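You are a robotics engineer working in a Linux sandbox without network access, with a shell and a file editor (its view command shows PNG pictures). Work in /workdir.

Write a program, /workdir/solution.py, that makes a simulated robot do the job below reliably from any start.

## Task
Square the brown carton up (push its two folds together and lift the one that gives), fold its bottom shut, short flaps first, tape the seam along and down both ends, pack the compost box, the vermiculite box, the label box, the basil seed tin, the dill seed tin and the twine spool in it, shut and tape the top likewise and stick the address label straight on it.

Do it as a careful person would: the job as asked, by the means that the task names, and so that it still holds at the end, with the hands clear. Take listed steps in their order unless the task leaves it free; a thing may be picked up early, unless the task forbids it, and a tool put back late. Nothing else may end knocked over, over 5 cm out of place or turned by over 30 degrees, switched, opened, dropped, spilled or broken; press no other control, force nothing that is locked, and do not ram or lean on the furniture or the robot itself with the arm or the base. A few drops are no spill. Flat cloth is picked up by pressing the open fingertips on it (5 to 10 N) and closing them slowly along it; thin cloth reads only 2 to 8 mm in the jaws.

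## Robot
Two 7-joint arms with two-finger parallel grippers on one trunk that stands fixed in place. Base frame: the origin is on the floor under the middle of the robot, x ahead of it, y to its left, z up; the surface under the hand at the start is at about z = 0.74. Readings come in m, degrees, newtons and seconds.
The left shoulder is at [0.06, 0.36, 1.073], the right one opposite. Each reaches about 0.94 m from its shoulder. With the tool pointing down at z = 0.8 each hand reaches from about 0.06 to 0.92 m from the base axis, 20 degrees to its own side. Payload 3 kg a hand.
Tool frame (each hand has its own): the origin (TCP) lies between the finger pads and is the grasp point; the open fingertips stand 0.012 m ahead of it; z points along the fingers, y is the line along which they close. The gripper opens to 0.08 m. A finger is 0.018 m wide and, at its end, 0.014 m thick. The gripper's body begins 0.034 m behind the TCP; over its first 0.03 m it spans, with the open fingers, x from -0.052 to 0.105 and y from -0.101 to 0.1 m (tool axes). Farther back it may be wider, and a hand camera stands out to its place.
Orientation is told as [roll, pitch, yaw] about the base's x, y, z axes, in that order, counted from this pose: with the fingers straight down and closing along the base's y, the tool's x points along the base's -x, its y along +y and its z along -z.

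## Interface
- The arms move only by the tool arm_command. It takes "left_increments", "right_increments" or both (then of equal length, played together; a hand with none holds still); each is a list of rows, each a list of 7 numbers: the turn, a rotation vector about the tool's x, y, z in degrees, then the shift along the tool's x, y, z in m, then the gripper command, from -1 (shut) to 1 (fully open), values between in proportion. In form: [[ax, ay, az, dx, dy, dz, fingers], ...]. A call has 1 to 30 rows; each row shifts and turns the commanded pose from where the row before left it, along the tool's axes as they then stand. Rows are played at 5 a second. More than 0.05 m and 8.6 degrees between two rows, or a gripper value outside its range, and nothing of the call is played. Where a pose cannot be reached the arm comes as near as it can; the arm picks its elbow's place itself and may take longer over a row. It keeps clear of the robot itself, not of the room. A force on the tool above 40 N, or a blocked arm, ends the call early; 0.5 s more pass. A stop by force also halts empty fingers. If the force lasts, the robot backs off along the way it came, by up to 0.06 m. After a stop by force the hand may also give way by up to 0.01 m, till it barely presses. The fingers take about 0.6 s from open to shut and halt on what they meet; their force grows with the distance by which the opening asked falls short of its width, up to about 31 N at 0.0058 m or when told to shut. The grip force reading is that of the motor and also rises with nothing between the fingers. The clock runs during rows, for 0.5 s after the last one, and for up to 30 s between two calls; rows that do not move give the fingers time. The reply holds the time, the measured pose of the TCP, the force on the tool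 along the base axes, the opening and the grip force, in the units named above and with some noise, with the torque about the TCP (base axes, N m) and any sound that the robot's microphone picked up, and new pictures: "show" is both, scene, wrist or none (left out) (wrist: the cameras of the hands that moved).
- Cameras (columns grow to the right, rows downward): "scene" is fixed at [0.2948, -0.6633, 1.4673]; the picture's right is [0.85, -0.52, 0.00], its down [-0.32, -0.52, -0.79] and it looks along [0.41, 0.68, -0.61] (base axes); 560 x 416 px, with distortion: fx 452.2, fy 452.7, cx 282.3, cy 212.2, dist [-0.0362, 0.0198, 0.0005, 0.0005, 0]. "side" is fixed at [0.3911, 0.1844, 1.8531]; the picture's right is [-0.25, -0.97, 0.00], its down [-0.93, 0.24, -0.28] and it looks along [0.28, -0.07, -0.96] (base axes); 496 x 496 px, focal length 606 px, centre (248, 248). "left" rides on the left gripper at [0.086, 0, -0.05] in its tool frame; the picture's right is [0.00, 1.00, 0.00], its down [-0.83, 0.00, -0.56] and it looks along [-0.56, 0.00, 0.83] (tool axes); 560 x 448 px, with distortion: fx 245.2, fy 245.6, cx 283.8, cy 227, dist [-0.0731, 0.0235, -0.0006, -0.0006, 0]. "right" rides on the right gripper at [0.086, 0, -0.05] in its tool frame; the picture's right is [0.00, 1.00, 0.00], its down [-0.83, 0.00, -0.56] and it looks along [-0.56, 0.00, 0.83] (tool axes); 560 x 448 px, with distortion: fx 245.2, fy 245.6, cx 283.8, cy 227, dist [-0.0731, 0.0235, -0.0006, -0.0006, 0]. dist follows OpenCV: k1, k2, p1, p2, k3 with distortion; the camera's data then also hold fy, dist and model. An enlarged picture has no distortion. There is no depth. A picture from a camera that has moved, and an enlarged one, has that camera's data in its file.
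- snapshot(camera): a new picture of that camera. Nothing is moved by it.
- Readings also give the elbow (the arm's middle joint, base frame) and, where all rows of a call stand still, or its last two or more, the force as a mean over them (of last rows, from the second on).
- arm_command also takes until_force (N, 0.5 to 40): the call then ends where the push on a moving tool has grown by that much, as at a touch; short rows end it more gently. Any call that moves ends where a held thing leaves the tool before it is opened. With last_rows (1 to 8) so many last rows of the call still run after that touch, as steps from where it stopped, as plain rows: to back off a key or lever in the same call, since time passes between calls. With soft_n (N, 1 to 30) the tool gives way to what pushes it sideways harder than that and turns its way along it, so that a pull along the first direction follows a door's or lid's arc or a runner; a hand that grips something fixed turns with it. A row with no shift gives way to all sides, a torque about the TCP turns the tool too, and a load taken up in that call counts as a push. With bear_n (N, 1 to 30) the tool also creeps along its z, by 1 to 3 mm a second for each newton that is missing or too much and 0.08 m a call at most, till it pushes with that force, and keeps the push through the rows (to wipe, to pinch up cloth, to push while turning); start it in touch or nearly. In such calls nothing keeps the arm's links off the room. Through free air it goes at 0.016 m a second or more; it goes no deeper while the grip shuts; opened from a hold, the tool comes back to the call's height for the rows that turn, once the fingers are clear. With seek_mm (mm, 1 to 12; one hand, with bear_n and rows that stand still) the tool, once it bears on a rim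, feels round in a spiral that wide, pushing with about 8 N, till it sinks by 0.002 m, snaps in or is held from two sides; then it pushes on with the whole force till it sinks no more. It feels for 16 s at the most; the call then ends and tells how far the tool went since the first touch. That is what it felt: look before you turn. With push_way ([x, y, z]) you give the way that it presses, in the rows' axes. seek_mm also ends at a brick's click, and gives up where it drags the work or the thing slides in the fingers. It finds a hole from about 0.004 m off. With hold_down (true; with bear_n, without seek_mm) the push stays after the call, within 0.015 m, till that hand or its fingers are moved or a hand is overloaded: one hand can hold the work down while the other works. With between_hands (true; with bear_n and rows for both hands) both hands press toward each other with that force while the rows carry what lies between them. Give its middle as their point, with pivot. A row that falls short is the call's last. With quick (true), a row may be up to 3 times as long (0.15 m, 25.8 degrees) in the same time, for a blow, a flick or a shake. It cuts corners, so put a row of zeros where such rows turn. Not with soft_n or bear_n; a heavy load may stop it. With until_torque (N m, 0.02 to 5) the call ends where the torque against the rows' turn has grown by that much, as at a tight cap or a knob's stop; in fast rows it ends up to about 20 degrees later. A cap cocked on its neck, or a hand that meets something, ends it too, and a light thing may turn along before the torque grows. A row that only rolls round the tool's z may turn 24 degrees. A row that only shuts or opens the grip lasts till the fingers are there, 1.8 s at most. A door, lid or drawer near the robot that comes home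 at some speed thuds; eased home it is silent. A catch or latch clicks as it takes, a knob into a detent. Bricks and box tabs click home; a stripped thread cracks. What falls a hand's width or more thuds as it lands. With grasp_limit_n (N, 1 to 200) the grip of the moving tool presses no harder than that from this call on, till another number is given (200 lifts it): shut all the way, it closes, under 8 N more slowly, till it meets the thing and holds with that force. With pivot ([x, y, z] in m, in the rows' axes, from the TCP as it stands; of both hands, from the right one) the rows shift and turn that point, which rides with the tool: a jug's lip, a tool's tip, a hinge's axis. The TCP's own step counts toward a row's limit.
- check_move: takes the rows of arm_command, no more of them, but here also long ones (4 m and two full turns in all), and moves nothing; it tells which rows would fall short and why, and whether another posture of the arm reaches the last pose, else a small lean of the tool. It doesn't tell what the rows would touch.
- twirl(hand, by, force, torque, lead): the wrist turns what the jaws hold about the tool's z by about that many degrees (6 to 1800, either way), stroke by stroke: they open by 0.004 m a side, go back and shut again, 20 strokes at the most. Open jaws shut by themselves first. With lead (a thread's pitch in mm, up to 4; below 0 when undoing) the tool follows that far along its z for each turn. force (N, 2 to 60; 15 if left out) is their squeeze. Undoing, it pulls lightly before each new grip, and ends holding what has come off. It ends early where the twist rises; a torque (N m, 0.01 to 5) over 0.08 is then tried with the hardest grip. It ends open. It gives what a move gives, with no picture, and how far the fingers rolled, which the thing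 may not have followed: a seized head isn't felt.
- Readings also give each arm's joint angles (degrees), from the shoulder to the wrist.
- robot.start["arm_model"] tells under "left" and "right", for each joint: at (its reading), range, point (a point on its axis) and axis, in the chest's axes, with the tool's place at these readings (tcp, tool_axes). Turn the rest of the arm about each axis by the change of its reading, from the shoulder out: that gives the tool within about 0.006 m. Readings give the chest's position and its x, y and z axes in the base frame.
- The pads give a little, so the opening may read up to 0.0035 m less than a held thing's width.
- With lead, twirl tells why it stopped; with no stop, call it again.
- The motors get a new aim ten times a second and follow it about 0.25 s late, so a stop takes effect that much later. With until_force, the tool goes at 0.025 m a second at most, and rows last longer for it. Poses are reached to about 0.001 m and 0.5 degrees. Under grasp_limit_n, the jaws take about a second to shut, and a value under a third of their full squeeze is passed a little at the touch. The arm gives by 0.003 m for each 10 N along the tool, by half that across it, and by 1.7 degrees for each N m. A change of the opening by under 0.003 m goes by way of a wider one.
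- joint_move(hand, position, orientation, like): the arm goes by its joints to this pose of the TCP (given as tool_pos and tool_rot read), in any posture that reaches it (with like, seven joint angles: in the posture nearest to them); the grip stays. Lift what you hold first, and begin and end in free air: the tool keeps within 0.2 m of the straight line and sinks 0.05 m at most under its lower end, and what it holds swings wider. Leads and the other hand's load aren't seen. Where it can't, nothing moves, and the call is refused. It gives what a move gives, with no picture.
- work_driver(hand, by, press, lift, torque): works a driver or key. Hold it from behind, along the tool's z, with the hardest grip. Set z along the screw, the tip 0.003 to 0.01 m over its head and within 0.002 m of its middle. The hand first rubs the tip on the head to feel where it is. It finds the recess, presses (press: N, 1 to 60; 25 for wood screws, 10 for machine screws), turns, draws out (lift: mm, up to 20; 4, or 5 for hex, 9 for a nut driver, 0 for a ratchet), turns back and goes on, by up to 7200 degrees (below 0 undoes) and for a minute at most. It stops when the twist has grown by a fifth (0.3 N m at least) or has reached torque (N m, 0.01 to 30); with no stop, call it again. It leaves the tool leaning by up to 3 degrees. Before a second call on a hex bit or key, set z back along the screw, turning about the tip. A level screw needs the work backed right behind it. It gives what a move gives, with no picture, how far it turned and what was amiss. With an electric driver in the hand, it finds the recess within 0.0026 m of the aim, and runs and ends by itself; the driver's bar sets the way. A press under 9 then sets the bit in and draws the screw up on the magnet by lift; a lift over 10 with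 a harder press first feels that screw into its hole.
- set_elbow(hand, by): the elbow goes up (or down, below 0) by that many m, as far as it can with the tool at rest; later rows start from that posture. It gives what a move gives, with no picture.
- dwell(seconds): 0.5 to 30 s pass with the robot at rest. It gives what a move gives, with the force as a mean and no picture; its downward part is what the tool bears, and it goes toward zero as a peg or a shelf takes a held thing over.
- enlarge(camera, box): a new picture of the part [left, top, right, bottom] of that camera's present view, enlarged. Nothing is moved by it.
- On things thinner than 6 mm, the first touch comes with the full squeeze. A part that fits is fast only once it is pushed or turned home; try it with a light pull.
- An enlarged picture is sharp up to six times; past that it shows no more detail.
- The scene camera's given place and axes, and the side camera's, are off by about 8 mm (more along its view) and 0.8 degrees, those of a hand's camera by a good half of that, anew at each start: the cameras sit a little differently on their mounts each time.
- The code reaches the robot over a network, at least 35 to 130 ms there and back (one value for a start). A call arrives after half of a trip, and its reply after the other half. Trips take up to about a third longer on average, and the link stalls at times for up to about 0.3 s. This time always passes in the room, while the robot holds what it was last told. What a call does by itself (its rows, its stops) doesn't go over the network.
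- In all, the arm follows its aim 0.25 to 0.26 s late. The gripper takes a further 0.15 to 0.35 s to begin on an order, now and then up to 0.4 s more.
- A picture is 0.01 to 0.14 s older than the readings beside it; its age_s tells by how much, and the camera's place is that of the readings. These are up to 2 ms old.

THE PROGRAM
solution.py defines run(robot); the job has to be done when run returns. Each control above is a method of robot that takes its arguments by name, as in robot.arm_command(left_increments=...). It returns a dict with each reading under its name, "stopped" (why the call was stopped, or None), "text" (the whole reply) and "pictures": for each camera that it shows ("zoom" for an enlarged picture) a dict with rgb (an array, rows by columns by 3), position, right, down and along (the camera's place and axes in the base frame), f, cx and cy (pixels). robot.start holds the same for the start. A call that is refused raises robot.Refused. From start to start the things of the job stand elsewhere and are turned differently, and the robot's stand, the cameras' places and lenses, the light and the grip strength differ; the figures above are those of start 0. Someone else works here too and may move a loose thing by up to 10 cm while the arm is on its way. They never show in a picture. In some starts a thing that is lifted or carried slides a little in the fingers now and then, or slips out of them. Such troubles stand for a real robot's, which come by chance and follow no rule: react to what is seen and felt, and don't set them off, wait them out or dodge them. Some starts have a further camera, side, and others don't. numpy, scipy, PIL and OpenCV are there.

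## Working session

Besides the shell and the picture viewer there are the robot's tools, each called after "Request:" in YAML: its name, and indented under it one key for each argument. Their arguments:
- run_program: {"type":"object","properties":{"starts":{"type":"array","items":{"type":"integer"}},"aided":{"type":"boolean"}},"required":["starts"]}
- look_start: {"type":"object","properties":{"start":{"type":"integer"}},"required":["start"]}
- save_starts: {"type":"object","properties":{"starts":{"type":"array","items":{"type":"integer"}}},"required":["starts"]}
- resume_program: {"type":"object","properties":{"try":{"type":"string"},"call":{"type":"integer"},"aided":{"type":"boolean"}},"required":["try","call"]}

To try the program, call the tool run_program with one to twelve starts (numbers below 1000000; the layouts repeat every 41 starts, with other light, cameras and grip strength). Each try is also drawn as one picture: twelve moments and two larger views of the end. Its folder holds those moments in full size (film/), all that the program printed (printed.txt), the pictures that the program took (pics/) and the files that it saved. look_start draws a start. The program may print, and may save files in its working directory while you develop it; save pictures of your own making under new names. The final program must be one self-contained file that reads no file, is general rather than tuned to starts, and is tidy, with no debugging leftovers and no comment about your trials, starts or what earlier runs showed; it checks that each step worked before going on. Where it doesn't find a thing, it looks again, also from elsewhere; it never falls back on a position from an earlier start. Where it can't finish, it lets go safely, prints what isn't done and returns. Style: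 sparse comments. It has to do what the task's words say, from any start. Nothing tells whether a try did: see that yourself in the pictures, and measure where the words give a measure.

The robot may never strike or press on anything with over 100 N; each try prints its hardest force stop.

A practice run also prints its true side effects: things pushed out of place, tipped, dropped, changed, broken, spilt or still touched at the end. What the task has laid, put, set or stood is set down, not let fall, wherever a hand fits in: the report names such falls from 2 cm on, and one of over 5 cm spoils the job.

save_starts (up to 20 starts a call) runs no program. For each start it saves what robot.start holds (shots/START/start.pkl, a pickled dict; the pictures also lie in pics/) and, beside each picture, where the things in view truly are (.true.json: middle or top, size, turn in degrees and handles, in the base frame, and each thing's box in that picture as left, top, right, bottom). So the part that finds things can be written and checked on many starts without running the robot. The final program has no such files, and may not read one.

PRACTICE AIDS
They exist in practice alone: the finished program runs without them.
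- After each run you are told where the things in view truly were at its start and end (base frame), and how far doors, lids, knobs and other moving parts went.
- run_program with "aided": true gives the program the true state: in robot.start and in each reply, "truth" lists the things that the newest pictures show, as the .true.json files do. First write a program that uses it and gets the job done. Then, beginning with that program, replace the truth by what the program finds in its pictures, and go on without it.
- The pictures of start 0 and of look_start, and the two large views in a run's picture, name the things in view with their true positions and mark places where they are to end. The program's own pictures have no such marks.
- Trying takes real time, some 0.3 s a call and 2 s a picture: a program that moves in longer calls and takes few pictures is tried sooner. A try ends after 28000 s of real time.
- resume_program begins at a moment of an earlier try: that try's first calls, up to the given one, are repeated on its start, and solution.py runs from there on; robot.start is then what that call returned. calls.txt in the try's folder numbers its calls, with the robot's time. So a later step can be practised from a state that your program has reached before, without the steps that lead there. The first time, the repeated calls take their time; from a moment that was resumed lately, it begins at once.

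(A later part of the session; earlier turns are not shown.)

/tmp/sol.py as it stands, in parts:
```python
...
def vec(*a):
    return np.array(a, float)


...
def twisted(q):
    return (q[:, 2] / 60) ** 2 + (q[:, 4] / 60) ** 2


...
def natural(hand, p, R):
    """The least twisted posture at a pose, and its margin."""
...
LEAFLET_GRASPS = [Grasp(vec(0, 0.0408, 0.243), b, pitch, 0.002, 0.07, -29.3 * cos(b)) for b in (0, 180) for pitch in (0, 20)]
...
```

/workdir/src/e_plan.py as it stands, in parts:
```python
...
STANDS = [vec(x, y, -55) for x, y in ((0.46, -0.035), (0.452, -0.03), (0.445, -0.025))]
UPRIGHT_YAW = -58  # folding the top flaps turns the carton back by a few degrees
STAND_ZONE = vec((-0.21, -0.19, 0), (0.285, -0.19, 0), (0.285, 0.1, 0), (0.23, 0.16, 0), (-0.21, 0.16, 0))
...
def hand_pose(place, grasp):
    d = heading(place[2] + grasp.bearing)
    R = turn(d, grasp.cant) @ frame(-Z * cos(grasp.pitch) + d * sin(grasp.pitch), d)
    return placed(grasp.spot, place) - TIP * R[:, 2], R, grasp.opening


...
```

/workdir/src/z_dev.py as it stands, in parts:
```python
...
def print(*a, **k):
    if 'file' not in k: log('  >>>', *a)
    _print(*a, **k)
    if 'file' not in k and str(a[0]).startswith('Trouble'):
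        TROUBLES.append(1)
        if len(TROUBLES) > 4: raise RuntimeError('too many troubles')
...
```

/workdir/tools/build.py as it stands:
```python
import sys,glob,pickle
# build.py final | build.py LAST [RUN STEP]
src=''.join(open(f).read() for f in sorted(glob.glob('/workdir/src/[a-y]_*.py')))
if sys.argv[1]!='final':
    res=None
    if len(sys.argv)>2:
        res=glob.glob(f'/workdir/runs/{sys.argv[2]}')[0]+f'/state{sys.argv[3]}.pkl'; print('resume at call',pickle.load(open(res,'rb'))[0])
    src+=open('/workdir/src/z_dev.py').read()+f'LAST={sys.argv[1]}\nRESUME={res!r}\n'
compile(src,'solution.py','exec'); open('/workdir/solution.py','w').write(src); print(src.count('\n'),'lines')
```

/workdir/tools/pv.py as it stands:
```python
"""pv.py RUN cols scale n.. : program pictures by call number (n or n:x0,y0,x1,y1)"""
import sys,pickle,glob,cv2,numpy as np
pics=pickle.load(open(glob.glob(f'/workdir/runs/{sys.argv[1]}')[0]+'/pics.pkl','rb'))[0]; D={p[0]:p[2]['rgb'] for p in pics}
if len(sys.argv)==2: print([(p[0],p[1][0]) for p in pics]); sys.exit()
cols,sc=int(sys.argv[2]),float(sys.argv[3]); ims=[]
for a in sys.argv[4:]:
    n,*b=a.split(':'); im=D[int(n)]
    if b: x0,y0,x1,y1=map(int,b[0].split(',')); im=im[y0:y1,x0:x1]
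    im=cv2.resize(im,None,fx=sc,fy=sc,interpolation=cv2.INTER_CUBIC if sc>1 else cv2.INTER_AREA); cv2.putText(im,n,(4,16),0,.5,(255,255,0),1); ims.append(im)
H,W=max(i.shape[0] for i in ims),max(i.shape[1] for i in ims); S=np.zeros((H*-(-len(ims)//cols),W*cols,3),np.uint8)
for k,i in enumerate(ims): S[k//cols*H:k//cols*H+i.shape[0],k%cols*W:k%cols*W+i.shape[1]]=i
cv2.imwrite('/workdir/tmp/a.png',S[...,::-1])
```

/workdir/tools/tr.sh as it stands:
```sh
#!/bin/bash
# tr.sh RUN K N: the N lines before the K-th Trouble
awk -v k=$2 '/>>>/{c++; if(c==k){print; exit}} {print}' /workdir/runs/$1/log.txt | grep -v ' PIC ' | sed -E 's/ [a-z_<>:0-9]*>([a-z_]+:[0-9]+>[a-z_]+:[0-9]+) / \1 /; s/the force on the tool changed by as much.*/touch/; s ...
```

```bash
cd /workdir; TRACE=open_top python3 tools/mock.py -v 3 2>&1 | cut -c1-170 | sed -n '6,16p'; sed -i 's/UPRIGHT_YAW = -58/UPRIGHT_YAW = -55/' src/e_plan.py; TRACE=open_top python3 tools/mock.py -v 3 2>&1 | cut -c1-170 | sed -n '6,16p'; grep "open_top.*splay" runs/057_start134/log.txt | head -5 | cut -c1-250 | sed 's/ F\[[^]]*\]//g'
```

```text
       211 splay 1686 l [0.545 0.018 0.985] [34, 19, -5, 106, 22, 68, -129]
       jm r [ 0.415 -0.135  1.043] [-12. -37.  44. 153.  42.  46. -52.]
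       jm r [ 0.375 -0.088  0.985] [-19. -50.  69. 158.  70.  42. -37.]
       214 splay 1686 r [ 0.375 -0.088  0.985] [-19, -50, 69, 158, 70, 42, -37]
       215 splay 1688 l [ 0.503 -0.008  0.915] [37, 21, -3, 114, 25, 57, -130] r [ 0.417 -0.062  0.915] [-42, -38, 93, 149, 80, 28, -46]
       216 splay 1689 l [0.563 0.029 0.82 ] [32, 35, -4, 105, 27, 53, -138] r [ 0.357 -0.099  0.82 ] [-47, -44, 110, 154, 113, 28, -67]
       217 splay 1689 l [0.563 0.029 0.82 ] [32, 35, -4, 105, 27, 53, -138] r [ 0.357 -0.099  0.82 ] [-47, -44, 110, 154, 113, 28, -67]
       218 splay 1690 l [0.54  0.015 0.96 ] [35, 20, -5, 107, 23, 65, -130] r [ 0.38  -0.085  0.96 ] [-21, -42, 73, 158, 72, 34, -39]
       219 look 1193 l [0.46  0.161 1.106] [31, -21, -7, 137, 8, 60, -70] r [ 0.46  -0.231  1.106] [-26, -31, 35, 139, 30, 69, -96]
       jm r [ 0.46  -0.231  1.106] [ 19. -25.  -5. 140.   9.  63. -79.]
   pack the goods 310 631
       211 splay 1686 l [0.542 0.023 0.985] [34, 17, -6, 108, 23, 67, -127]
       jm r [ 0.426 -0.156  1.056] [-11. -34.  37. 151.  36.  49. -61.]
       jm r [ 0.378 -0.093  0.985] [-21. -52.  69. 158.  73.  45. -43.]
       214 splay 1686 r [ 0.378 -0.093  0.985] [-21, -52, 69, 158, 73, 45, -43]
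       215 splay 1688 l [ 0.501 -0.006  0.915] [37, 20, -3, 115, 26, 56, -128] r [ 0.419 -0.064  0.915] [-42, -43, 92, 149, 85, 34, -52]
       216 splay 1689 l [0.559 0.034 0.82 ] [32, 34, -4, 108, 28, 52, -136] r [ 0.361 -0.104  0.82 ] [-45, -47, 108, 155, 114, 33, -69]
       217 splay 1689 l [0.559 0.034 0.82 ] [32, 34, -4, 108, 28, 52, -136] r [ 0.361 -0.104  0.82 ] [-45, -47, 108, 155, 114, 33, -69]
       218 splay 1690 l [0.537 0.019 0.96 ] [35, 19, -5, 109, 24, 64, -128] r [ 0.383 -0.089  0.96 ] [-24, -46, 74, 157, 76, 38, -45]
       219 look 1193 l [0.46  0.161 1.106] [31, -21, -7, 137, 8, 60, -70] r [ 0.46  -0.231  1.106] [-31, -33, 39, 139, 32, 71, -98]
       jm r [ 0.46  -0.231  1.106] [ 19. -25.  -5. 140.   9.  63. -79.]
   pack the goods 310 630
339 674.4 attempt:2038>pack:1888>open_top:1885>splay:1662>travel:434 |l [0.541,0.018,0.984] g0.030 q[34,18,-4,107,22,67,-128]
340 676.6 pack:1888>open_top:1885>splay:1662>travel:434>steer:394>joint_move:440 |r [0.42,-0.146,1.048] g0.080 q[-16,-38,45,152,43,50,-59]
341 678.1 pack:1888>open_top:1885>splay:1662>travel:434>steer:394>joint_move:440 |r [0.378,-0.089,0.985] g0.080 q[-19,-47,68,158,69,40,-38]
342 680.1 attempt:2038>pack:1888>open_top:1885>splay:1662>travel:434>grip:343 |r [0.378,-0.089,0.984] g0.031 q[-19,-47,68,158,69,40,-38]
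343 681.9 attempt:2038>pack:1888>open_top:1885>splay:1664 |l [0.502,-0.008,0.914] g0.030 q[36,21,-1,114,25,56,-128] |r [0.419,-0.062,0.917] g0.031 q[-42,-33,93,149,78,25,-47]
```

```bash
cd /workdir; sed -i 's/UPRIGHT_YAW = -55/UPRIGHT_YAW = -58/' src/e_plan.py; python3 tools/build.py 12
```

```text
2226 lines
```

Request:
run_program:
  starts: [208,211,215,236]

```text
start 208: the program ran to its end; ended at 974 s after 473 calls; force stops 0; side effects: none; picture: runs/059_start208/film.png
truly, at the start (base frame, m): brown carton middle [0.597, 0.087, 0.742], turned -117.0 degrees; compost box middle [0.556, 0.454, 0.76], turned -177.0 degrees; brown carton inside top [0.557, 0.108, 0.818], turned -117.0 degrees; vermiculite box middle [0.491, 0.277, 0.758], turned 48.0 degrees; label box middle [0.726, 0.345, 0.75], turned 41.0 degrees; basil seed tin middle [0.768, 0.444, 0.752], turned -125.0 degrees; dill seed tin middle [0.61, 0.327, 0.752], turned -6.0 degrees; twine spool middle [0.669, 0.453, 0.76], turned -47.0 degrees; address label middle [0.858, -0.255, 0.815], turned -79.0 degrees; brown carton back wall middle [0.528, -0.046, 0.751], turned to 178.0 degrees (shut 90.0, open 0.0); brown carton back top flap middle [0.607, -0.087, 0.751], turned to 0.0 degrees (shut 90.0, open 0.0); brown carton right wall middle [0.514, -0.073, 0.744], turned to 2.0 degrees (shut 90.0, open 0.0); brown carton right top flap middle [0.589, -0.112, 0.744], turned to -0.0 degrees (shut 90.0, open 0.0); brown carton back bottom flap middle [0.449, -0.005, 0.751], turned to 0.0 degrees (shut 90.0, open 0.0); brown carton left wall middle [0.611, 0.114, 0.748], turned to 2.0 degrees (shut 90.0, open 0.0); brown carton front top flap middle [0.676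, 0.046, 0.742], turned to 0.0 degrees (shut 90.0, open 0.0)
truly, at the end (base frame, m): brown carton middle [0.525, 0.006, 0.793], turned -58.0 degrees; brown carton inside top [0.46, -0.034, 0.748], turned -58.0 degrees; vermiculite box middle [0.469, -0.093, 0.765], turned -59.0 degrees; label box middle [0.475, 0.002, 0.757], turned -59.0 degrees; basil seed tin middle [0.42, -0.008, 0.8], turned 53.0 degrees; dill seed tin middle [0.445, -0.055, 0.798], turned -11.0 degrees; twine spool middle [0.511, -0.064, 0.774], turned -69.0 degrees; address label middle [0.489, -0.014, 0.845], turned 32.0 degrees; red tape gun middle [0.574, -0.366, 0.769], turned -67.0 degrees; teaspoon middle [0.59, -0.7, 0.857], turned -15.0 degrees; bowl of vermiculite middle [0.73, -0.7, 0.875], turned -90.0 degrees; plant mister trigger middle [0.927, -0.655, 1.03], turned to -0.0 degrees (shut 0.0, open 20.0); plant mister middle [0.9, -0.67, 0.962], turned -150.0 degrees
truly, parts that move: brown carton back wall turns from 90 (shut) to 0 (open) degrees: 178 at the start, 46.8 to 178 on the way, 90.5 at the end; brown carton back top flap turns from 90 (shut) to 0 (open) degrees: 0 at the start, -135.4 to 90.1 on the way, 89.7 at the end; brown carton right wall turns from 90 (shut) to 0 (open) degrees: 2 at the start, 2 to 133.2 on the way, 89.5 at the end; brown carton right top flap turns from 90 (shut) to 0 (open) degrees: -0 at the start, -0 to 95.8 on the way, 89.7 at the end; brown carton back bottom flap turns from 90 (shut) to 0 (open) degrees: 0 at the start, -69 to 90.3 on the way, 90 at the end; brown carton left wall turns from 90 (shut) to 0 (open) degrees: 2 at the start, 2 to 92.4 on the way, 89.5 at the end; brown carton front top flap turns from 90 (shut) to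 0 (open) degrees: 0 at the start, -131.1 to 90.1 on the way, 89.9 at the end; brown carton left bottom flap turns from 90 (shut) to 0 (open) degrees: 0 at the start, 0 to 145.8 on the way, 89.7 at the end

start 211: the program ran to its end; ended at 416 s after 228 calls; force stops 0; side effects: kit carton back bottom is still touched; kit carton front bottom is still touched; picture: runs/059_start211/film.png
truly, at the start (base frame, m): brown carton middle [0.564, 0.168, 0.742], turned -80.0 degrees; compost box middle [0.495, 0.35, 0.76], turned 52.0 degrees; brown carton inside top [0.52, 0.16, 0.818], turned -80.0 degrees; vermiculite box middle [0.605, 0.382, 0.758], turned 176.0 degrees; label box middle [0.728, 0.28, 0.75], turned -96.0 degrees; basil seed tin middle [0.53, 0.462, 0.752], turned 106.0 degrees; dill seed tin middle [0.706, 0.504, 0.752], turned -161.0 degrees; twine spool middle [0.807, 0.452, 0.76], turned -130.0 degrees; address label middle [0.773, -0.248, 0.815], turned -115.0 degrees; brown carton back wall middle [0.59, 0.02, 0.751], turned to 178.0 degrees (shut 90.0, open 0.0); brown carton back top flap middle [0.678, 0.036, 0.751], turned to 0.0 degrees (shut 90.0, open 0.0); brown carton back bottom flap middle [0.503, 0.005, 0.751], turned to 0.0 degrees (shut 90.0, open 0.0); brown carton front top flap middle [0.652, 0.184, 0.742], turned to 0.0 degrees (shut 90.0, open 0.0); brown carton left wall middle [0.559, 0.198, 0.748], turned to 2.0 degrees (shut 90.0, open 0.0); leaflet middle [0.881, 0.055, 0.873], turned -90.0 degrees; brown carton left top flap middle [0.643, 0.213, 0.748], turned to 0.0 degrees (shut 90.0, open 0.0)
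truly, at the end (base frame, m): brown carton middle [0.399, -0.077, 0.866], turned -56.0 degrees; compost box middle [0.495, 0.35, 0.76], turned 52.0 degrees; brown carton inside top [0.462, -0.034, 0.911], turned -56.0 degrees; vermiculite box middle [0.605, 0.382, 0.758], turned 176.0 degrees; label box middle [0.728, 0.28, 0.75], turned -96.0 degrees; basil seed tin middle [0.53, 0.462, 0.752], turned 106.0 degrees; dill seed tin middle [0.706, 0.504, 0.752], turned -161.0 degrees; twine spool middle [0.807, 0.452, 0.76], turned -130.0 degrees; address label middle [0.773, -0.248, 0.815], turned -115.0 degrees; brown carton left bottom flap middle [0.424, 0.022, 0.913], turned to 90.3 degrees (shut 90.0, open 0.0); brown carton left wall middle [0.403, 0.054, 0.866], turned to 89.7 degrees (shut 90.0, open 0.0); brown carton back bottom flap middle [0.495, -0.013, 0.917], turned to 90.3 degrees (shut 90.0, open 0.0); brown carton front bottom flap middle [0.431, -0.056, 0.917], turned to 90.3 degrees (shut 90.0, open 0.0); brown carton back wall middle [0.526, 0.009, 0.866], turned to 90.3 degrees (shut 90.0, open 0.0); brown carton left top flap middle [0.403, 0.054, 0.781], turned to 0.0 degrees (shut 90.0, open 0.0); brown carton right bottom flap middle [0.502, -0.091, 0.913], turned to 90.0 degrees (shut 90.0, open 0.0)
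truly, parts that move: brown carton back wall turns from 90 (shut) to 0 (open) degrees: 178 at the start, 47 to 178 on the way, 90.3 at the end; brown carton back top flap turns from 90 (shut) to 0 (open) degrees: 0 at the start, 0 to 1 on the way, 1 at the end; brown carton back bottom flap turns from 90 (shut) to 0 (open) degrees: 0 at the start, -68.7 to 90.3 on the way, 90.3 at the end; brown carton front top flap turns from 90 (shut) to 0 (open) degrees: 0 at the start, 0 to 0.7 on the way, 0.7 at the end; brown carton left wall turns from 90 (shut) to 0 (open) degrees: 2 at the start, 2 to 92.3 on the way, 89.7 at the end; brown carton left top flap turns from 90 (shut) to 0 (open) degrees: 0 at the start, 0 to 0 on the way, 0 at the end; brown carton left bottom flap turns from 90 (shut) to 0 (open) degrees: 0 at the start, 0 to 149.4 on the way, 90.3 at the end; brown carton front bottom flap turns from 90 (shut) to 0 (open) degrees: 0 at the start, -68.9 to 90.3 on the way, 90.3 at the end
Trouble: stopped (right hand): the held thing left the tool.
Trouble: the tape gun is not to be found.
Trouble: the tape gun is not to be found.
Trouble: the tape gun is not to be found.
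Trouble: the tape gun is not to be found.
FAILED shut and tape its bottom RuntimeError('too many troubles')

start 215: the program ran to its end; ended at 949 s after 474 calls; force stops 0; side effects: none; picture: runs/059_start215/film.png
truly, at the start (base frame, m): brown carton middle [0.552, -0.183, 0.742], turned -164.0 degrees; compost box middle [0.628, 0.089, 0.76], turned 70.0 degrees; brown carton inside top [0.54, -0.14, 0.818], turned -164.0 degrees; vermiculite box middle [0.472, 0.161, 0.758], turned 168.0 degrees; label box middle [0.708, 0.18, 0.75], turned 173.0 degrees; basil seed tin middle [0.571, 0.317, 0.752], turned 162.0 degrees; dill seed tin middle [0.772, 0.25, 0.752], turned -162.0 degrees; twine spool middle [0.498, 0.311, 0.76], turned 106.0 degrees; address label middle [0.808, -0.491, 0.815], turned -65.0 degrees; brown carton left top flap middle [0.604, -0.256, 0.748], turned to 0.0 degrees (shut 90.0, open 0.0); brown carton left wall middle [0.581, -0.175, 0.748], turned to 2.0 degrees (shut 90.0, open 0.0); brown carton front top flap middle [0.576, -0.268, 0.742], turned to 0.0 degrees (shut 90.0, open 0.0); brown carton left bottom flap middle [0.557, -0.093, 0.748], turned to 0.0 degrees (shut 90.0, open 0.0); brown carton front bottom flap middle [0.527, -0.098, 0.742], turned to 0.0 degrees (shut 90.0, open 0.0); brown carton back top flap middle [0.432, -0.31, 0.751], turned to 0.0 degrees (shut 90.0, open 0.0); brown carton back wall middle [0.408, -0.224, 0.751], turned to 178.0 degrees (shut 90.0, open 0.0)
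truly, at the end (base frame, m): brown carton middle [0.523, 0.007, 0.792], turned -55.0 degrees; compost box middle [0.418, -0.007, 0.767], turned 126.0 degrees; brown carton inside top [0.46, -0.037, 0.748], turned -55.0 degrees; vermiculite box middle [0.471, -0.09, 0.765], turned 122.0 degrees; label box middle [0.475, -0.001, 0.756], turned 126.0 degrees; basil seed tin middle [0.423, -0.018, 0.8], turned -35.0 degrees; dill seed tin middle [0.452, -0.056, 0.795], turned -152.0 degrees; twine spool middle [0.51, -0.063, 0.767], turned 122.0 degrees; address label middle [0.492, -0.019, 0.845], turned 35.0 degrees; red tape gun middle [0.644, -0.512, 0.769], turned -88.0 degrees; label feeder middle [0.832, -0.48, 0.777], turned -65.0 degrees
truly, parts that move: brown carton left top flap turns from 90 (shut) to 0 (open) degrees: 0 at the start, 0 to 96.1 on the way, 89.7 at the end; brown carton left wall turns from 90 (shut) to 0 (open) degrees: 2 at the start, 2 to 92.2 on the way, 89.8 at the end; brown carton front top flap turns from 90 (shut) to 0 (open) degrees: 0 at the start, -132.2 to 90 on the way, 90 at the end; brown carton left bottom flap turns from 90 (shut) to 0 (open) degrees: 0 at the start, 0 to 142.4 on the way, 89.7 at the end; brown carton front bottom flap turns from 90 (shut) to 0 (open) degrees: 0 at the start, -68.8 to 90.3 on the way, 90 at the end; brown carton back top flap turns from 90 (shut) to 0 (open) degrees: 0 at the start, -133.1 to 90 on the way, 89.8 at the end; brown carton back wall turns from 90 (shut) to 0 (open) degrees: 178 at the start, 46.1 to 178 on the way, 90.2 at the end; brown carton right top flap turns from 90 (shut) to 0 (open) degrees: -0 at the start, -0.1 to 96.1 on the way, 89.7 at the end

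start 236: the program ran to its end; ended at 1296 s after 680 calls; force stops 0; side effects: none; picture: runs/059_start236/film.png
truly, at the start (base frame, m): brown carton middle [0.713, 0.054, 0.742], turned 88.0 degrees; compost box middle [0.82, -0.157, 0.76], turned 104.0 degrees; brown carton inside top [0.758, 0.053, 0.818], turned 88.0 degrees; vermiculite box middle [0.712, -0.166, 0.758], turned 122.0 degrees; label box middle [0.691, -0.339, 0.75], turned 172.0 degrees; basil seed tin middle [0.789, -0.28, 0.752], turned -154.0 degrees; dill seed tin middle [0.568, -0.199, 0.752], turned 73.0 degrees; twine spool middle [0.623, -0.11, 0.76], turned 50.0 degrees; address label middle [0.548, 0.407, 0.815], turned 71.0 degrees; leaflet middle [0.462, 0.088, 0.873], turned 90.0 degrees; brown carton back top flap middle [0.628, 0.206, 0.751], turned to 0.0 degrees (shut 90.0, open 0.0); brown carton front top flap middle [0.624, 0.056, 0.742], turned to 0.0 degrees (shut 90.0, open 0.0); brown carton back wall middle [0.717, 0.204, 0.751], turned to 178.0 degrees (shut 90.0, open 0.0); brown carton left top flap middle [0.627, 0.026, 0.748], turned to 0.0 degrees (shut 90.0, open 0.0); brown carton left wall middle [0.712, 0.024, 0.748], turned to 2.0 degrees (shut 90.0, open 0.0); brown carton back bottom flap middle [0.806, 0.201, 0.751], turned to 0.0 degrees (shut 90.0, open 0.0)
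truly, at the end (base frame, m): brown carton middle [0.614, 0.134, 0.792], turned 89.0 degrees; compost box middle [0.673, 0.18, 0.767], turned -91.0 degrees; brown carton inside top [0.691, 0.133, 0.748], turned 89.0 degrees; vermiculite box middle [0.67, 0.083, 0.765], turned -89.0 degrees; label box middle [0.723, 0.156, 0.757], turned -90.0 degrees; basil seed tin middle [0.673, 0.172, 0.8], turned -96.0 degrees; dill seed tin middle [0.668, 0.121, 0.795], turned -82.0 degrees; twine spool middle [0.715, 0.084, 0.767], turned -94.0 degrees; address label middle [0.653, 0.136, 0.845], turned 179.0 degrees; brown carton right top flap middle [0.692, 0.202, 0.839], turned to 89.7 degrees (shut 90.0, open 0.0); brown carton left top flap middle [0.69, 0.065, 0.84], turned to 89.7 degrees (shut 90.0, open 0.0); brown carton right wall middle [0.693, 0.241, 0.793], turned to 89.4 degrees (shut 90.0, open 0.0); brown carton back top flap middle [0.73, 0.134, 0.843], turned to 89.8 degrees (shut 90.0, open 0.0); brown carton left wall middle [0.689, 0.027, 0.793], turned to 89.4 degrees (shut 90.0, open 0.0); brown carton front top flap middle [0.652, 0.134, 0.843], turned to 89.9 degrees (shut 90.0, open 0.0); brown carton back wall middle [0.768, 0.133, 0.793], turned to 90.6 degrees (shut 90.0, open 0.0)
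truly, parts that move: brown carton back top flap turns from 90 (shut) to 0 (open) degrees: 0 at the start, -131.5 to 90.1 on the way, 89.8 at the end; brown carton front top flap turns from 90 (shut) to 0 (open) degrees: 0 at the start, -135.1 to 90.1 on the way, 89.9 at the end; brown carton back wall turns from 90 (shut) to 0 (open) degrees: 178 at the start, 47.7 to 178 on the way, 90.6 at the end; brown carton left top flap turns from 90 (shut) to 0 (open) degrees: 0 at the start, 0 to 96 on the way, 89.7 at the end; brown carton left wall turns from 90 (shut) to 0 (open) degrees: 2 at the start, 2 to 93.5 on the way, 89.4 at the end; brown carton back bottom flap turns from 90 (shut) to 0 (open) degrees: 0 at the start, -68.2 to 90.3 on the way, 89.9 at the end; brown carton right top flap turns from 90 (shut) to 0 (open) degrees: -0 at the start, -0 to 95.7 on the way, 89.7 at the end; brown carton right wall turns from 90 (shut) to 0 (open) degrees: 2 at the start, 2 to 132.3 on the way, 89.4 at the end
Trouble: the leaflet is not back in its place.
Trouble: the leaflet is not back in its place.
Trouble: the leaflet is not back in its place.
Trouble: the leaflet is not back in its place.
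Trouble: the leaflet is not back in its place.
FAILED put things back RuntimeError('too many troubles')
```

```bash
cd /workdir; tools/tr.sh 059_start211 1 12 200; echo; tools/tr.sh 059_start236 1 50 190 | grep -v "travel:434 |l.*|r\|unwind"
```

```text
117 231.0 take:1362>squeeze:346 |r [0.579,-0.388,0.774] F[0.4,-0.4,0.3] g0.022 q[7,33,-6,120,-25,45,-35]
    hub [0.3, -0.0, -5.9] {}
119 232.6 seal:1792>take:1369 |r [0.577,-0.389,0.845] F[-0.5,-0.3,-3.9] g0.022 q[7,23,-5,122,-24,52,-38]
120 235.6 rest:1208>travel:434 |r [0.608,-0.359,1.082] F[-0.3,-0.9,-4.8] g0.022 q[4,0,-4,117,0,64,-90]
121 236.9 seal:1796>tape:1830 |r [0.742,-0.36,1.082] F[0.0,-0.1,-4.3] g0.022 q[3,24,-3,84,1,73,-91]
122 239.8 steer:394>joint_move:440 |r [0.726,-0.347,1.086] F[0.2,0.2,-3.2] g0.022 q[-42,26,51,93,-19,66,-73]
123 241.9 steer:394>joint_move:440 |r [0.667,-0.29,1.111] F[0.7,-0.1,-3.9] g0.022 q[-84,34,96,122,-33,37,-37]
124 244.0 steer:394>joint_move:440 |r [0.607,-0.234,1.137] F[0.1,-0.1,-4.2] g0.022 q[-93,46,102,138,-70,13,16]
125 246.0 steer:394>joint_move:440 |r [0.57,-0.192,1.128] F[-0.6,-0.8,-4.2] g0.022 q[-88,58,101,139,-117,16,65]
126 247.5 steer:394>joint_move:440 |r [0.57,-0.192,1.129] F[-0.4,-0.1,0.3] g0.000 q[-90,48,101,137,-124,7,78] 
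      ! ['heard: thud', 'stopped (right hand): the held thing left the tool; the commanded pose is now the measured one']
  >>> Trouble: stopped (right hand): the held thing left the tool.

605 1168.7 untwist:462>joint_move:440 |l [0.692,0.329,1.106] F[-1.2,-0.5,0.4] g0.080 q[1,14,-1,96,11,71,-94]
606 1170.5 measure:1309>tumble:1632 |l [0.712,0.323,0.922] F[0.1,0.1,-0.7] g0.021 q[-4,30,3,99,22,57,-114] |r [0.657,0.004,0.919] F[1.2,-0.5,1.1] g0.021 q[15,31,15,107,64,30,-108]
607 1171.6 measure:1309>tumble:1634 |l [0.708,0.299,0.824] F[-0.3,0.4,0.2] g0.021 q[-1,39,3,100,24,47,-117] |r [0.66,0.028,0.818] F[-0.1,-0.2,0.6] g0.021 q[17,45,16,99,70,26,-116]
608 1173.2 measure:1309>tumble:1637 |l [0.705,0.285,0.823] F[0.6,4.4,1.3] g0.020 q[0,38,4,101,24,46,-116] |r [0.663,0.044,0.82] F[-1.4,-3.0,-0.9] g0.021 q[18,46,16,96,69,25,-114]
609 1174.4 measure:1309>tumble:1637 |l [0.706,0.285,0.823] F[2.1,6.6,0.0] g0.020 q[0,38,4,101,24,46,-115] |r [0.664,0.044,0.819] F[-1.3,-7.3,0.9] g0.020 q[18,46,15,96,68,25,-114]
610 1178.3 measure:1309>tumble:1645 |l [0.69,0.255,0.836] F[-0.2,6.2,-2.0] g0.020 q[3,34,4,107,28,40,-106] |r [0.691,0.011,0.833] F[0.4,-5.8,-0.8] g0.020 q[15,47,12,92,58,38,-113]
611 1180.5 measure:1309>tumble:1646 |l [0.69,0.266,0.824] F[0.8,1.1,0.1] g0.020 q[1,36,4,107,28,39,-107] |r [0.69,0.0,0.819] F[-0.7,0.7,0.3] g0.021 q[14,48,13,92,59,38,-116]
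612 1181.9 measure:1309>tumble:1647 |l [0.687,0.287,0.942] F[1.0,0.2,0.0] g0.020 q[0,23,3,108,24,51,-103] |r [0.692,-0.02,0.94] F[0.6,-0.2,-0.5] g0.021 q[14,34,9,97,55,46,-107]
    follow carton True [0.6909, 0.1331, -90.6581, -0.4403, 88.5445, 84.9533, 108.7295, 102.861] [0.93, 0.91] 
    coloured 0.8855
      cpu 2.3
===== 8 put things back call 615
616 1186.1 rest:1208>travel:434 |l [0.602,0.452,1.08] F[-0.9,-0.1,0.2] g0.080 q[-5,0,-5,117,0,63,-100]
617 1190.7 approach:1346>travel:434 |r [0.837,-0.045,0.853] F[-0.6,-0.8,0.4] g0.060 q[21,60,3,64,-22,35,-141]
    follow tape gun True [0.8791, -0.0269, 178.8385] [0.99, 0.94] 
619 1191.7 put_back:1498>take:1360 |r [0.836,-0.046,0.839] F[0.0,0.8,0.8] g0.060 q[21,62,2,64,-22,34,-140]
620 1194.9 put_back:1498>take:1361 |r [0.84,-0.042,0.772] F[0.5,-0.3,0.8] g0.060 q[22,72,2,55,-23,32,-140]
621 1197.2 take:1362>squeeze:346 |r [0.84,-0.042,0.772] F[1.3,-0.5,-0.3] g0.022 q[22,72,2,55,-23,32,-140]
    hub [2.0, -2.3, -4.1] {}
623 1198.7 put_back:1498>take:1369 |r [0.841,-0.043,0.844] F[-0.2,0.3,-4.6] g0.022 q[21,63,4,61,-22,36,-141]
624 1207.8 set_down:1401>travel:434 |r [0.543,0.033,1.0] F[-0.3,-0.7,-4.2] g0.022 q[38,10,1,122,12,30,24]
625 1211.8 set_down:1401>travel:434 |r [0.479,0.117,0.833] F[-0.5,-0.6,-4.0] g0.022 q[46,31,4,117,50,17,96]
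    hub [3.1, -2.4, -4.1] {}
627 1213.0 put_down:1440>set_down:1405 |r [0.479,0.117,0.796] F[0.4,-0.1,-4.8] g0.022 q[42,36,9,115,55,13,90]
628 1215.9 set_down:1406>touch:365 |r [0.479,0.118,0.772] F[0.5,0.8,-3.4] g0.022 q[43,40,9,113,59,12,85] 
      ! ["stopped in row 11 (right hand): touch
629 1218.1 release:349>grip:343 |r [0.479,0.118,0.772] F[-0.1,-0.5,0.2] g0.060 q[43,40,9,113,59,12,85]
630 1218.8 set_down:1409>release:350 |r [0.479,0.118,0.772] F[-0.5,0.4,0.6] g0.060 q[43,40,9,113,59,12,85]
631 1220.2 put_down:1440>set_down:1411 |r [0.48,0.118,0.843] F[-0.3,-0.4,1.1] g0.060 q[47,30,3,118,52,18,94]
    follow tape gun True [0.4637, 0.1572, 267.3116] [0.99, 0.87] 
633 1226.8 rest:1208>travel:434 |r [0.601,-0.455,1.081] F[-0.2,0.4,-0.4] g0.060 q[22,0,-32,117,0,63,-100]
635 1232.0 approach:1346>travel:434 |l [0.479,0.111,0.852] F[0.2,1.8,0.7] g0.060 q[18,19,19,128,-34,53,-31]
    follow tape gun True [0.4632, 0.1587, 267.0455] [1.0, 0.95] 
637 1233.0 put_back:1498>take:1360 |l [0.478,0.111,0.837] F[1.0,-0.4,0.5] g0.060 q[18,21,18,128,-36,52,-30]
638 1236.1 put_back:1498>take:1361 |l [0.478,0.119,0.773] F[-0.7,0.4,-0.5] g0.060 q[20,30,15,127,-41,46,-25]
639 1238.5 take:1362>squeeze:346 |l [0.478,0.119,0.773] F[-0.3,0.2,0.7] g0.022 q[20,30,15,127,-41,46,-25]
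    hub [1.2, 1.7, 3.8] {}
641 1240.0 put_back:1498>take:1369 |l [0.48,0.12,0.844] F[1.0,-0.4,-4.4] g0.022 q[17,20,18,129,-35,52,-31]
642 1244.4 set_down:1401>travel:434 |l [0.718,0.432,0.834] F[-0.2,0.7,-4.5] g0.022 q[-3,38,1,101,-37,45,-68]
    hub [6.7, 1.4, 3.5] {}
644 1245.7 put_down:1440>set_down:1405 |l [0.717,0.431,0.799] F[0.4,-0.7,-5.0] g0.022 q[2,42,-3,100,-43,44,-61]
645 1248.5 set_down:1406>touch:365 |l [0.716,0.431,0.773] F[0.1,0.5,-3.3] g0.022 q[2,46,-3,98,-44,43,-60] 
      ! ["stopped in row 11 (left hand): touch
646 1250.4 release:349>grip:343 |l [0.716,0.431,0.773] F[0.2,-0.1,-0.2] g0.060 q[2,46,-3,98,-44,43,-60]
647 1251.2 set_down:1409>release:350 |l [0.716,0.431,0.773] F[0.2,-0.2,0.5] g0.060 q[2,46,-3,98,-44,43,-60]
648 1252.5 put_down:1440>set_down:1411 |l [0.717,0.431,0.843] F[0.1,0.8,0.3] g0.060 q[1,37,-2,101,-42,47,-64]
    follow tape gun True [0.6999, 0.4707, 266.5874] [0.99, 0.92] 
  >>> Trouble: the leaflet is not back in its place.
```

View /workdir/runs/059_start211/film.png

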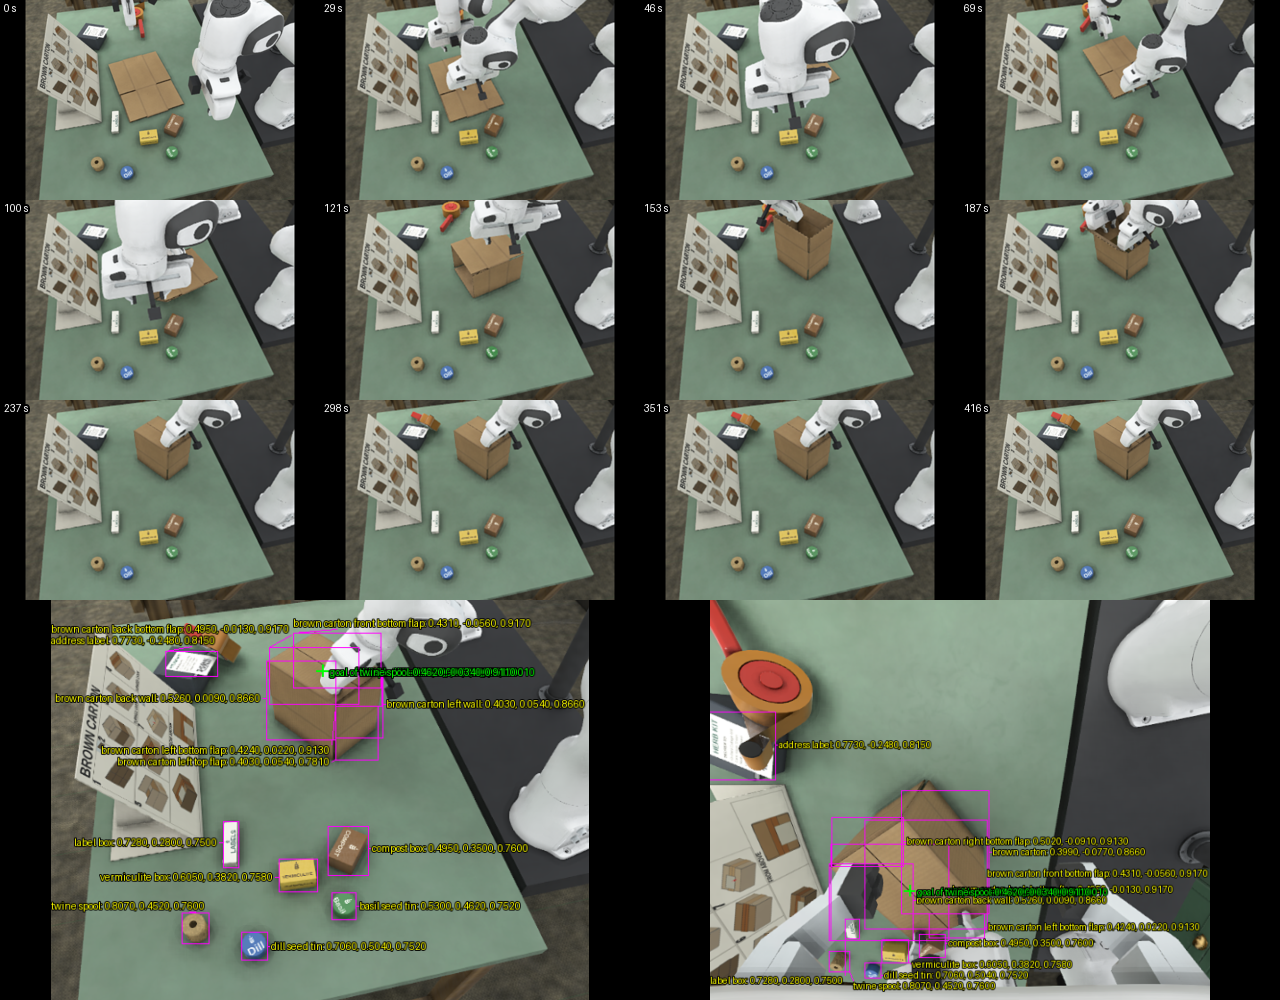

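```bash
cd /workdir; grep -n "leaflet" runs/059_start236/log.txt | cut -c1-170; grep "take:\|set_down:\|release" runs/059_start236/log.txt | head -10 | cut -c1-170; python3 tools/pv.py 059_start211 | cut -c1-900 | sed 's/.*(11[0-9],/(/'; sed -n '/Trouble/,$p' runs/059_start211/log.txt | grep -v "PIC" | head -14 | cut -c1-170
```

```text
21:    find leaflet True [0.4623, 0.0877, 90.3111] [0.96, 0.77] 
36:      leaflet [0.462, 0.088, 90.311]  
60:    follow leaflet True [0.4619, 0.0876, 90.3106] [0.96, 0.78] 
61:    find leaflet True [0.4619, 0.0876, 90.3052] [0.96, 0.78] 
91:    follow leaflet False [0.9869, 0.3576, 90.3052] [0.71, 0.51] 
92:    find leaflet True [0.9874, 0.3576, 90.177] [0.71, 0.51] 
820:  >>> Trouble: the leaflet is not back in its place.
830:  >>> Trouble: the leaflet is not back in its place.
839:  >>> Trouble: the leaflet is not back in its place.
848:  >>> Trouble: the leaflet is not back in its place.
857:  >>> Trouble: the leaflet is not back in its place.
860:<run_path>.Failed: the leaflet is not back in its place
20 28.4 _flat:1512>put_aside:1446>take:1355>make_way:1220>rest:1208>travel:434 |r [0.605,-0.454,1.082] F[-1.0,0.2,-0.1] g0.080 q[-11,0,1,116,0,63,-100]
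22 side:1446>take:1357>approach:1343>locate:1286><genexpr>:1286>scan:1225 PIC left
23 side:1446>take:1357>approach:1343>locate:1286><genexpr>:1286>scan:1225 PIC right
25 side:1446>take:1357>approach:1343>locate:1286><genexpr>:1286>scan:1225 PIC left
26 side:1446>take:1357>approach:1343>locate:1286><genexpr>:1286>scan:1225 PIC right
28 side:1446>take:1357>approach:1343>locate:1286><genexpr>:1286>scan:1225 PIC left
29 side:1446>take:1357>approach:1343>locate:1286><genexpr>:1286>scan:1225 PIC right
31 side:1446>take:1357>approach:1343>locate:1286><genexpr>:1286>scan:1225 PIC left
32 side:1446>take:1357>approach:1343>locate:1286><genexpr>:1286>scan:1225 PIC right
34 side:1446>take:1357>approach:1343>locate:1286><genexpr>:1286>scan:1225 PIC left
( 'r'), (136, 'r'), (138, 'r'), (140, 'r'), (142, 'r'), (144, 'r'), (146, 'r'), (148, 'r'), (150, 'r'), (152, 'r'), (154, 'r'), (160, 'r'), (162, 'r'), (164, 'r'), (166, 'r'), (168, 'r'), (170, 'r'), (172, 'r'), (174, 'r'), (176, 'r'), (178, 'r'), (183, 'r'), (185, 'r'), (187, 'r'), (189, 'r'), (191, 'r'), (193, 'r'), (195, 'r'), (197, 'r'), (199, 'r'), (201, 'r'), (208, 'r'), (210, 'r'), (212, 'r'), (214, 'r'), (216, 'r'), (218, 'r'), (220, 'r'), (222, 'r'), (224, 'r'), (226, 'r'), (227, 'l'), (228, 'r')]
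  >>> Trouble: stopped (right hand): the held thing left the tool.
127 248.3 attempt:2104>let_go:2086 |r [0.57,-0.192,1.129] F[-0.2,0.1,0.1] g0.000 q[-90,48,101,137,-124,7,78]
128 250.2 attempt:2104>let_go:2090 |r [0.57,-0.192,1.228] F[0.4,0.0,0.4] g0.000 q[-129,16,133,125,-112,-23,92]
129 252.4 attempt:2104>let_go:2097>look_for_dropped:2028>release:349>grip:343 |r [0.569,-0.192,1.229] F[0.0,-0.7,-0.8] g0.080 q[-129,16,133,125,-112,-23,91]
130 253.3 attempt:2104>let_go:2097>look_for_dropped:2028>release:350 |r [0.569,-0.192,1.229] F[0.0,-0.4,0.6] g0.080 q[-129,16,133,125,-112,-23,91]
131 254.4 >look_for_dropped:2032>locate:1284>travel:434>steer:394>joint_move:440 |r [0.57,-0.193,1.229] F[-0.3,-0.2,-0.2] g0.080 q[-133,15,136,126,-109,-24,89]
132 256.3 >look_for_dropped:2032>locate:1284>travel:434>steer:394>joint_move:440 |r [0.57,-0.193,1.228] F[0.4,-0.4,0.9] g0.080 q[-96,51,114,138,-86,13,45]
133 258.1 >look_for_dropped:2032>locate:1284>travel:434>steer:394>joint_move:440 |r [0.553,-0.197,1.162] F[0.6,0.4,0.5] g0.080 q[-89,50,118,131,-45,55,23]
134 260.2 >look_for_dropped:2032>locate:1284>travel:434>steer:394>joint_move:440 |r [0.534,-0.203,1.084] F[-0.2,0.3,1.1] g0.080 q[-52,14,75,109,-11,89,10]
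135 261.5 >look_for_dropped:2032>locate:1284>travel:434>steer:394>joint_move:440 |r [0.534,-0.204,1.083] F[0.5,0.2,0.4] g0.080 q[-38,7,58,109,-5,88,4]
    find tape gun False [0.5701, -0.1931, 58.0509] [0.0, 0.0] 
    find tape gun False [0.5701, -0.1931, 58.0509] [0.0, 0.0] 
137 263.9 >look_for_dropped:2032>locate:1286><genexpr>:1286>scan:1225>travel:434 |r [0.442,-0.248,1.116] F[0.7,0.1,1.1] g0.080 q[-33,-37,42,137,24,76,-5]
139 266.1 >look_for_dropped:2032>locate:1286><genexpr>:1286>scan:1225>travel:434 |r [0.557,-0.34,1.115] F[0.0,0.7,-0.4] g0.080 q[-36,-11,36,121,4,70,-46]
```

View /workdir/runs/059_start236/film.png

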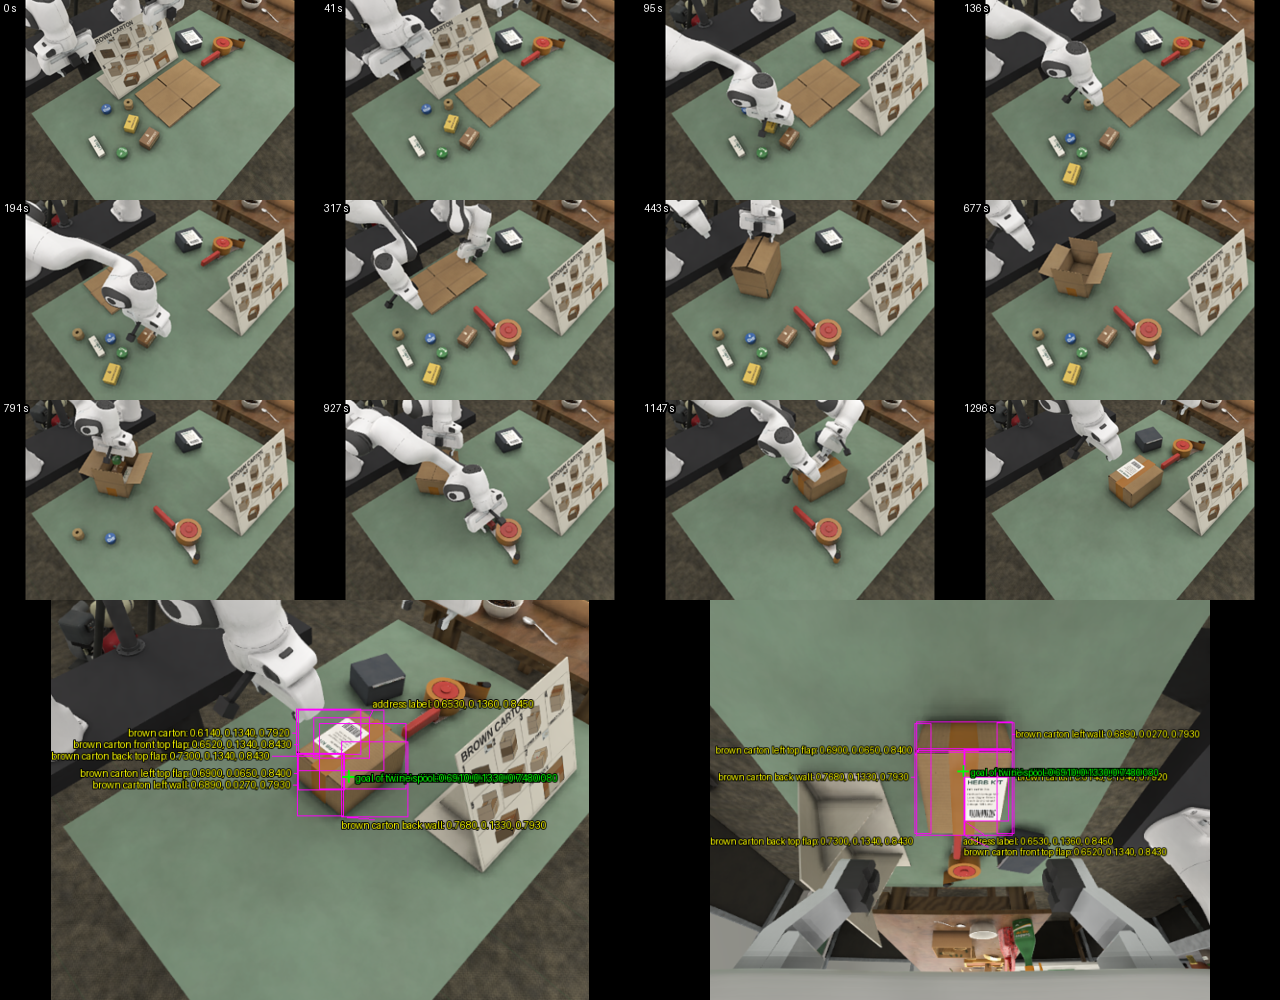

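```bash
cd /workdir; cat > tmp/g3.py <<'EOF'
import glob,pickle,numpy as np,time,sys
exec(''.join(open(f).read() for f in sorted(glob.glob('/workdir/src/[a-y]_*.py'))))
for P in [(0.9869, 0.3576, 90.3),(0.9874, 0.3576, 90.177)]:
  for g in LEAFLET_GRASPS:
    pose=hand_pose(vec(*P),g); print(g.bearing,g.pitch,[(round(m,1),None if q is None else q.round().astype(int).tolist(), None if q is None else round(twisted(q[None])[0],1)) for q,m in (natural('left',pose[0]+up*Z,pose[1]) for up in (0,.07))])
EOF
python3 tmp/g3.py; sed -n 62,92p runs/059_start236/log.txt | grep -v PIC | cut -c1-170 | head -14; python3 tools/pv.py 059_start211 3 0.75 136 138 140 142 144 146 148 150 152
```

```text
0 0 [(np.float64(15.1), [-1, 58, 3, 50, -4, 43, -88], np.float64(0.0)), (np.float64(6.1), [-2, 57, 5, 41, -5, 52, -88], np.float64(0.0))]
0 20 [(np.float64(8.1), [15, 64, -27, 43, 0, 49, -76], np.float64(0.2)), (-1, None, None)]
180 0 [(np.float64(15.1), [-1, 58, 3, 50, -4, 43, 92], np.float64(0.0)), (np.float64(6.1), [-2, 57, 5, 41, -5, 52, 92], np.float64(0.0))]
180 20 [(np.float64(9.2), [-11, 62, 18, 44, 9, 48, 74], np.float64(0.1)), (-1, None, None)]
0 0 [(np.float64(14.7), [2, 58, -4, 50, 4, 43, -91], np.float64(0.0)), (np.float64(5.5), [2, 58, -5, 40, 5, 53, -91], np.float64(0.0))]
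0 20 [(np.float64(7.7), [15, 64, -26, 43, 0, 49, -76], np.float64(0.2)), (-1, None, None)]
180 0 [(np.float64(14.7), [2, 58, -4, 50, 4, 43, 89], np.float64(0.0)), (np.float64(5.5), [2, 58, -5, 40, 5, 53, 89], np.float64(0.0))]
180 20 [(np.float64(8.5), [-11, 63, 18, 44, 9, 49, 74], np.float64(0.1)), (-1, None, None)]
36 47.0 _flat:1512>put_aside:1446>take:1357>approach:1344>rest:1208>travel:434 |l [0.602,0.455,1.079] F[-0.6,-0.4,-0.1] g0.080 q[-6,0,-4,117,0,63,-100] |r [0.605,-0.454,1
37 49.8 1604>bring_flat:1512>put_aside:1446>take:1357>approach:1350>travel:434 |l [0.413,0.089,1.054] F[-0.8,0.7,-0.4] g0.070 q[5,-31,38,156,-1,28,-47]
38 50.5 attempt:2109>square_up:1604>bring_flat:1512>put_aside:1446>take:1360 |l [0.414,0.089,1.038] F[0.0,-0.5,1.0] g0.070 q[4,-30,39,157,-2,25,-46]
39 52.9 attempt:2109>square_up:1604>bring_flat:1512>put_aside:1446>take:1361 |l [0.414,0.089,0.993] F[1.1,0.1,0.1] g0.070 q[-4,-25,48,159,-5,17,-41]
40 55.5 09>square_up:1604>bring_flat:1512>put_aside:1446>take:1362>squeeze:346 |l [0.414,0.089,0.994] F[1.0,-0.2,0.4] g0.003 q[-5,-25,48,159,-6,16,-41]
41 56.8 attempt:2109>square_up:1604>bring_flat:1512>put_aside:1446>take:1369 |l [0.413,0.088,1.062] F[-0.5,-0.8,-3.3] g0.003 q[5,-32,37,155,0,30,-48]
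42 62.5 >bring_flat:1512>put_aside:1447>put_down:1440>set_down:1401>travel:434 |l [0.942,0.355,1.052] F[0.0,0.0,-3.1] g0.003 q[-3,58,8,41,-9,52,-87]
43 63.6 are_up:1604>bring_flat:1512>put_aside:1447>put_down:1440>set_down:1405 |l [0.94,0.355,1.016] F[-0.4,-0.7,-3.1] g0.003 q[-4,57,8,48,-9,46,-86]
44 66.3 4>bring_flat:1512>put_aside:1447>put_down:1440>set_down:1406>touch:365 |l [0.941,0.354,0.994] F[0.1,0.4,-1.9] g0.003 q[-4,58,8,50,-10,43,-86] 
      ! ["stopped in row 10 (left hand): the force on the tool changed by as much as was asked; the commanded pose now lies on the row's line, as far along as the tool go
45 69.8 t:1512>put_aside:1447>put_down:1440>set_down:1409>release:349>grip:343 |l [0.941,0.354,0.993] F[0.1,0.8,-0.4] g0.070 q[-4,59,8,49,-9,44,-86]
46 70.6 bring_flat:1512>put_aside:1447>put_down:1440>set_down:1409>release:350 |l [0.941,0.354,0.993] F[-0.1,-0.7,0.1] g0.070 q[-4,59,8,49,-9,44,-86]
47 71.9 are_up:1604>bring_flat:1512>put_aside:1447>put_down:1440>set_down:1411 |l [0.94,0.356,1.063] F[0.4,0.6,0.8] g0.070 q[-3,58,9,40,-9,53,-87]
49 75.5 own:1440>set_down:1412>locate:1286><genexpr>:1286>scan:1225>travel:434 |l [0.443,0.25,1.119] F[-0.3,0.1,-0.2] g0.080 q[3,-27,11,137,6,72,11] |r [0.448,-0.248,1.11
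```

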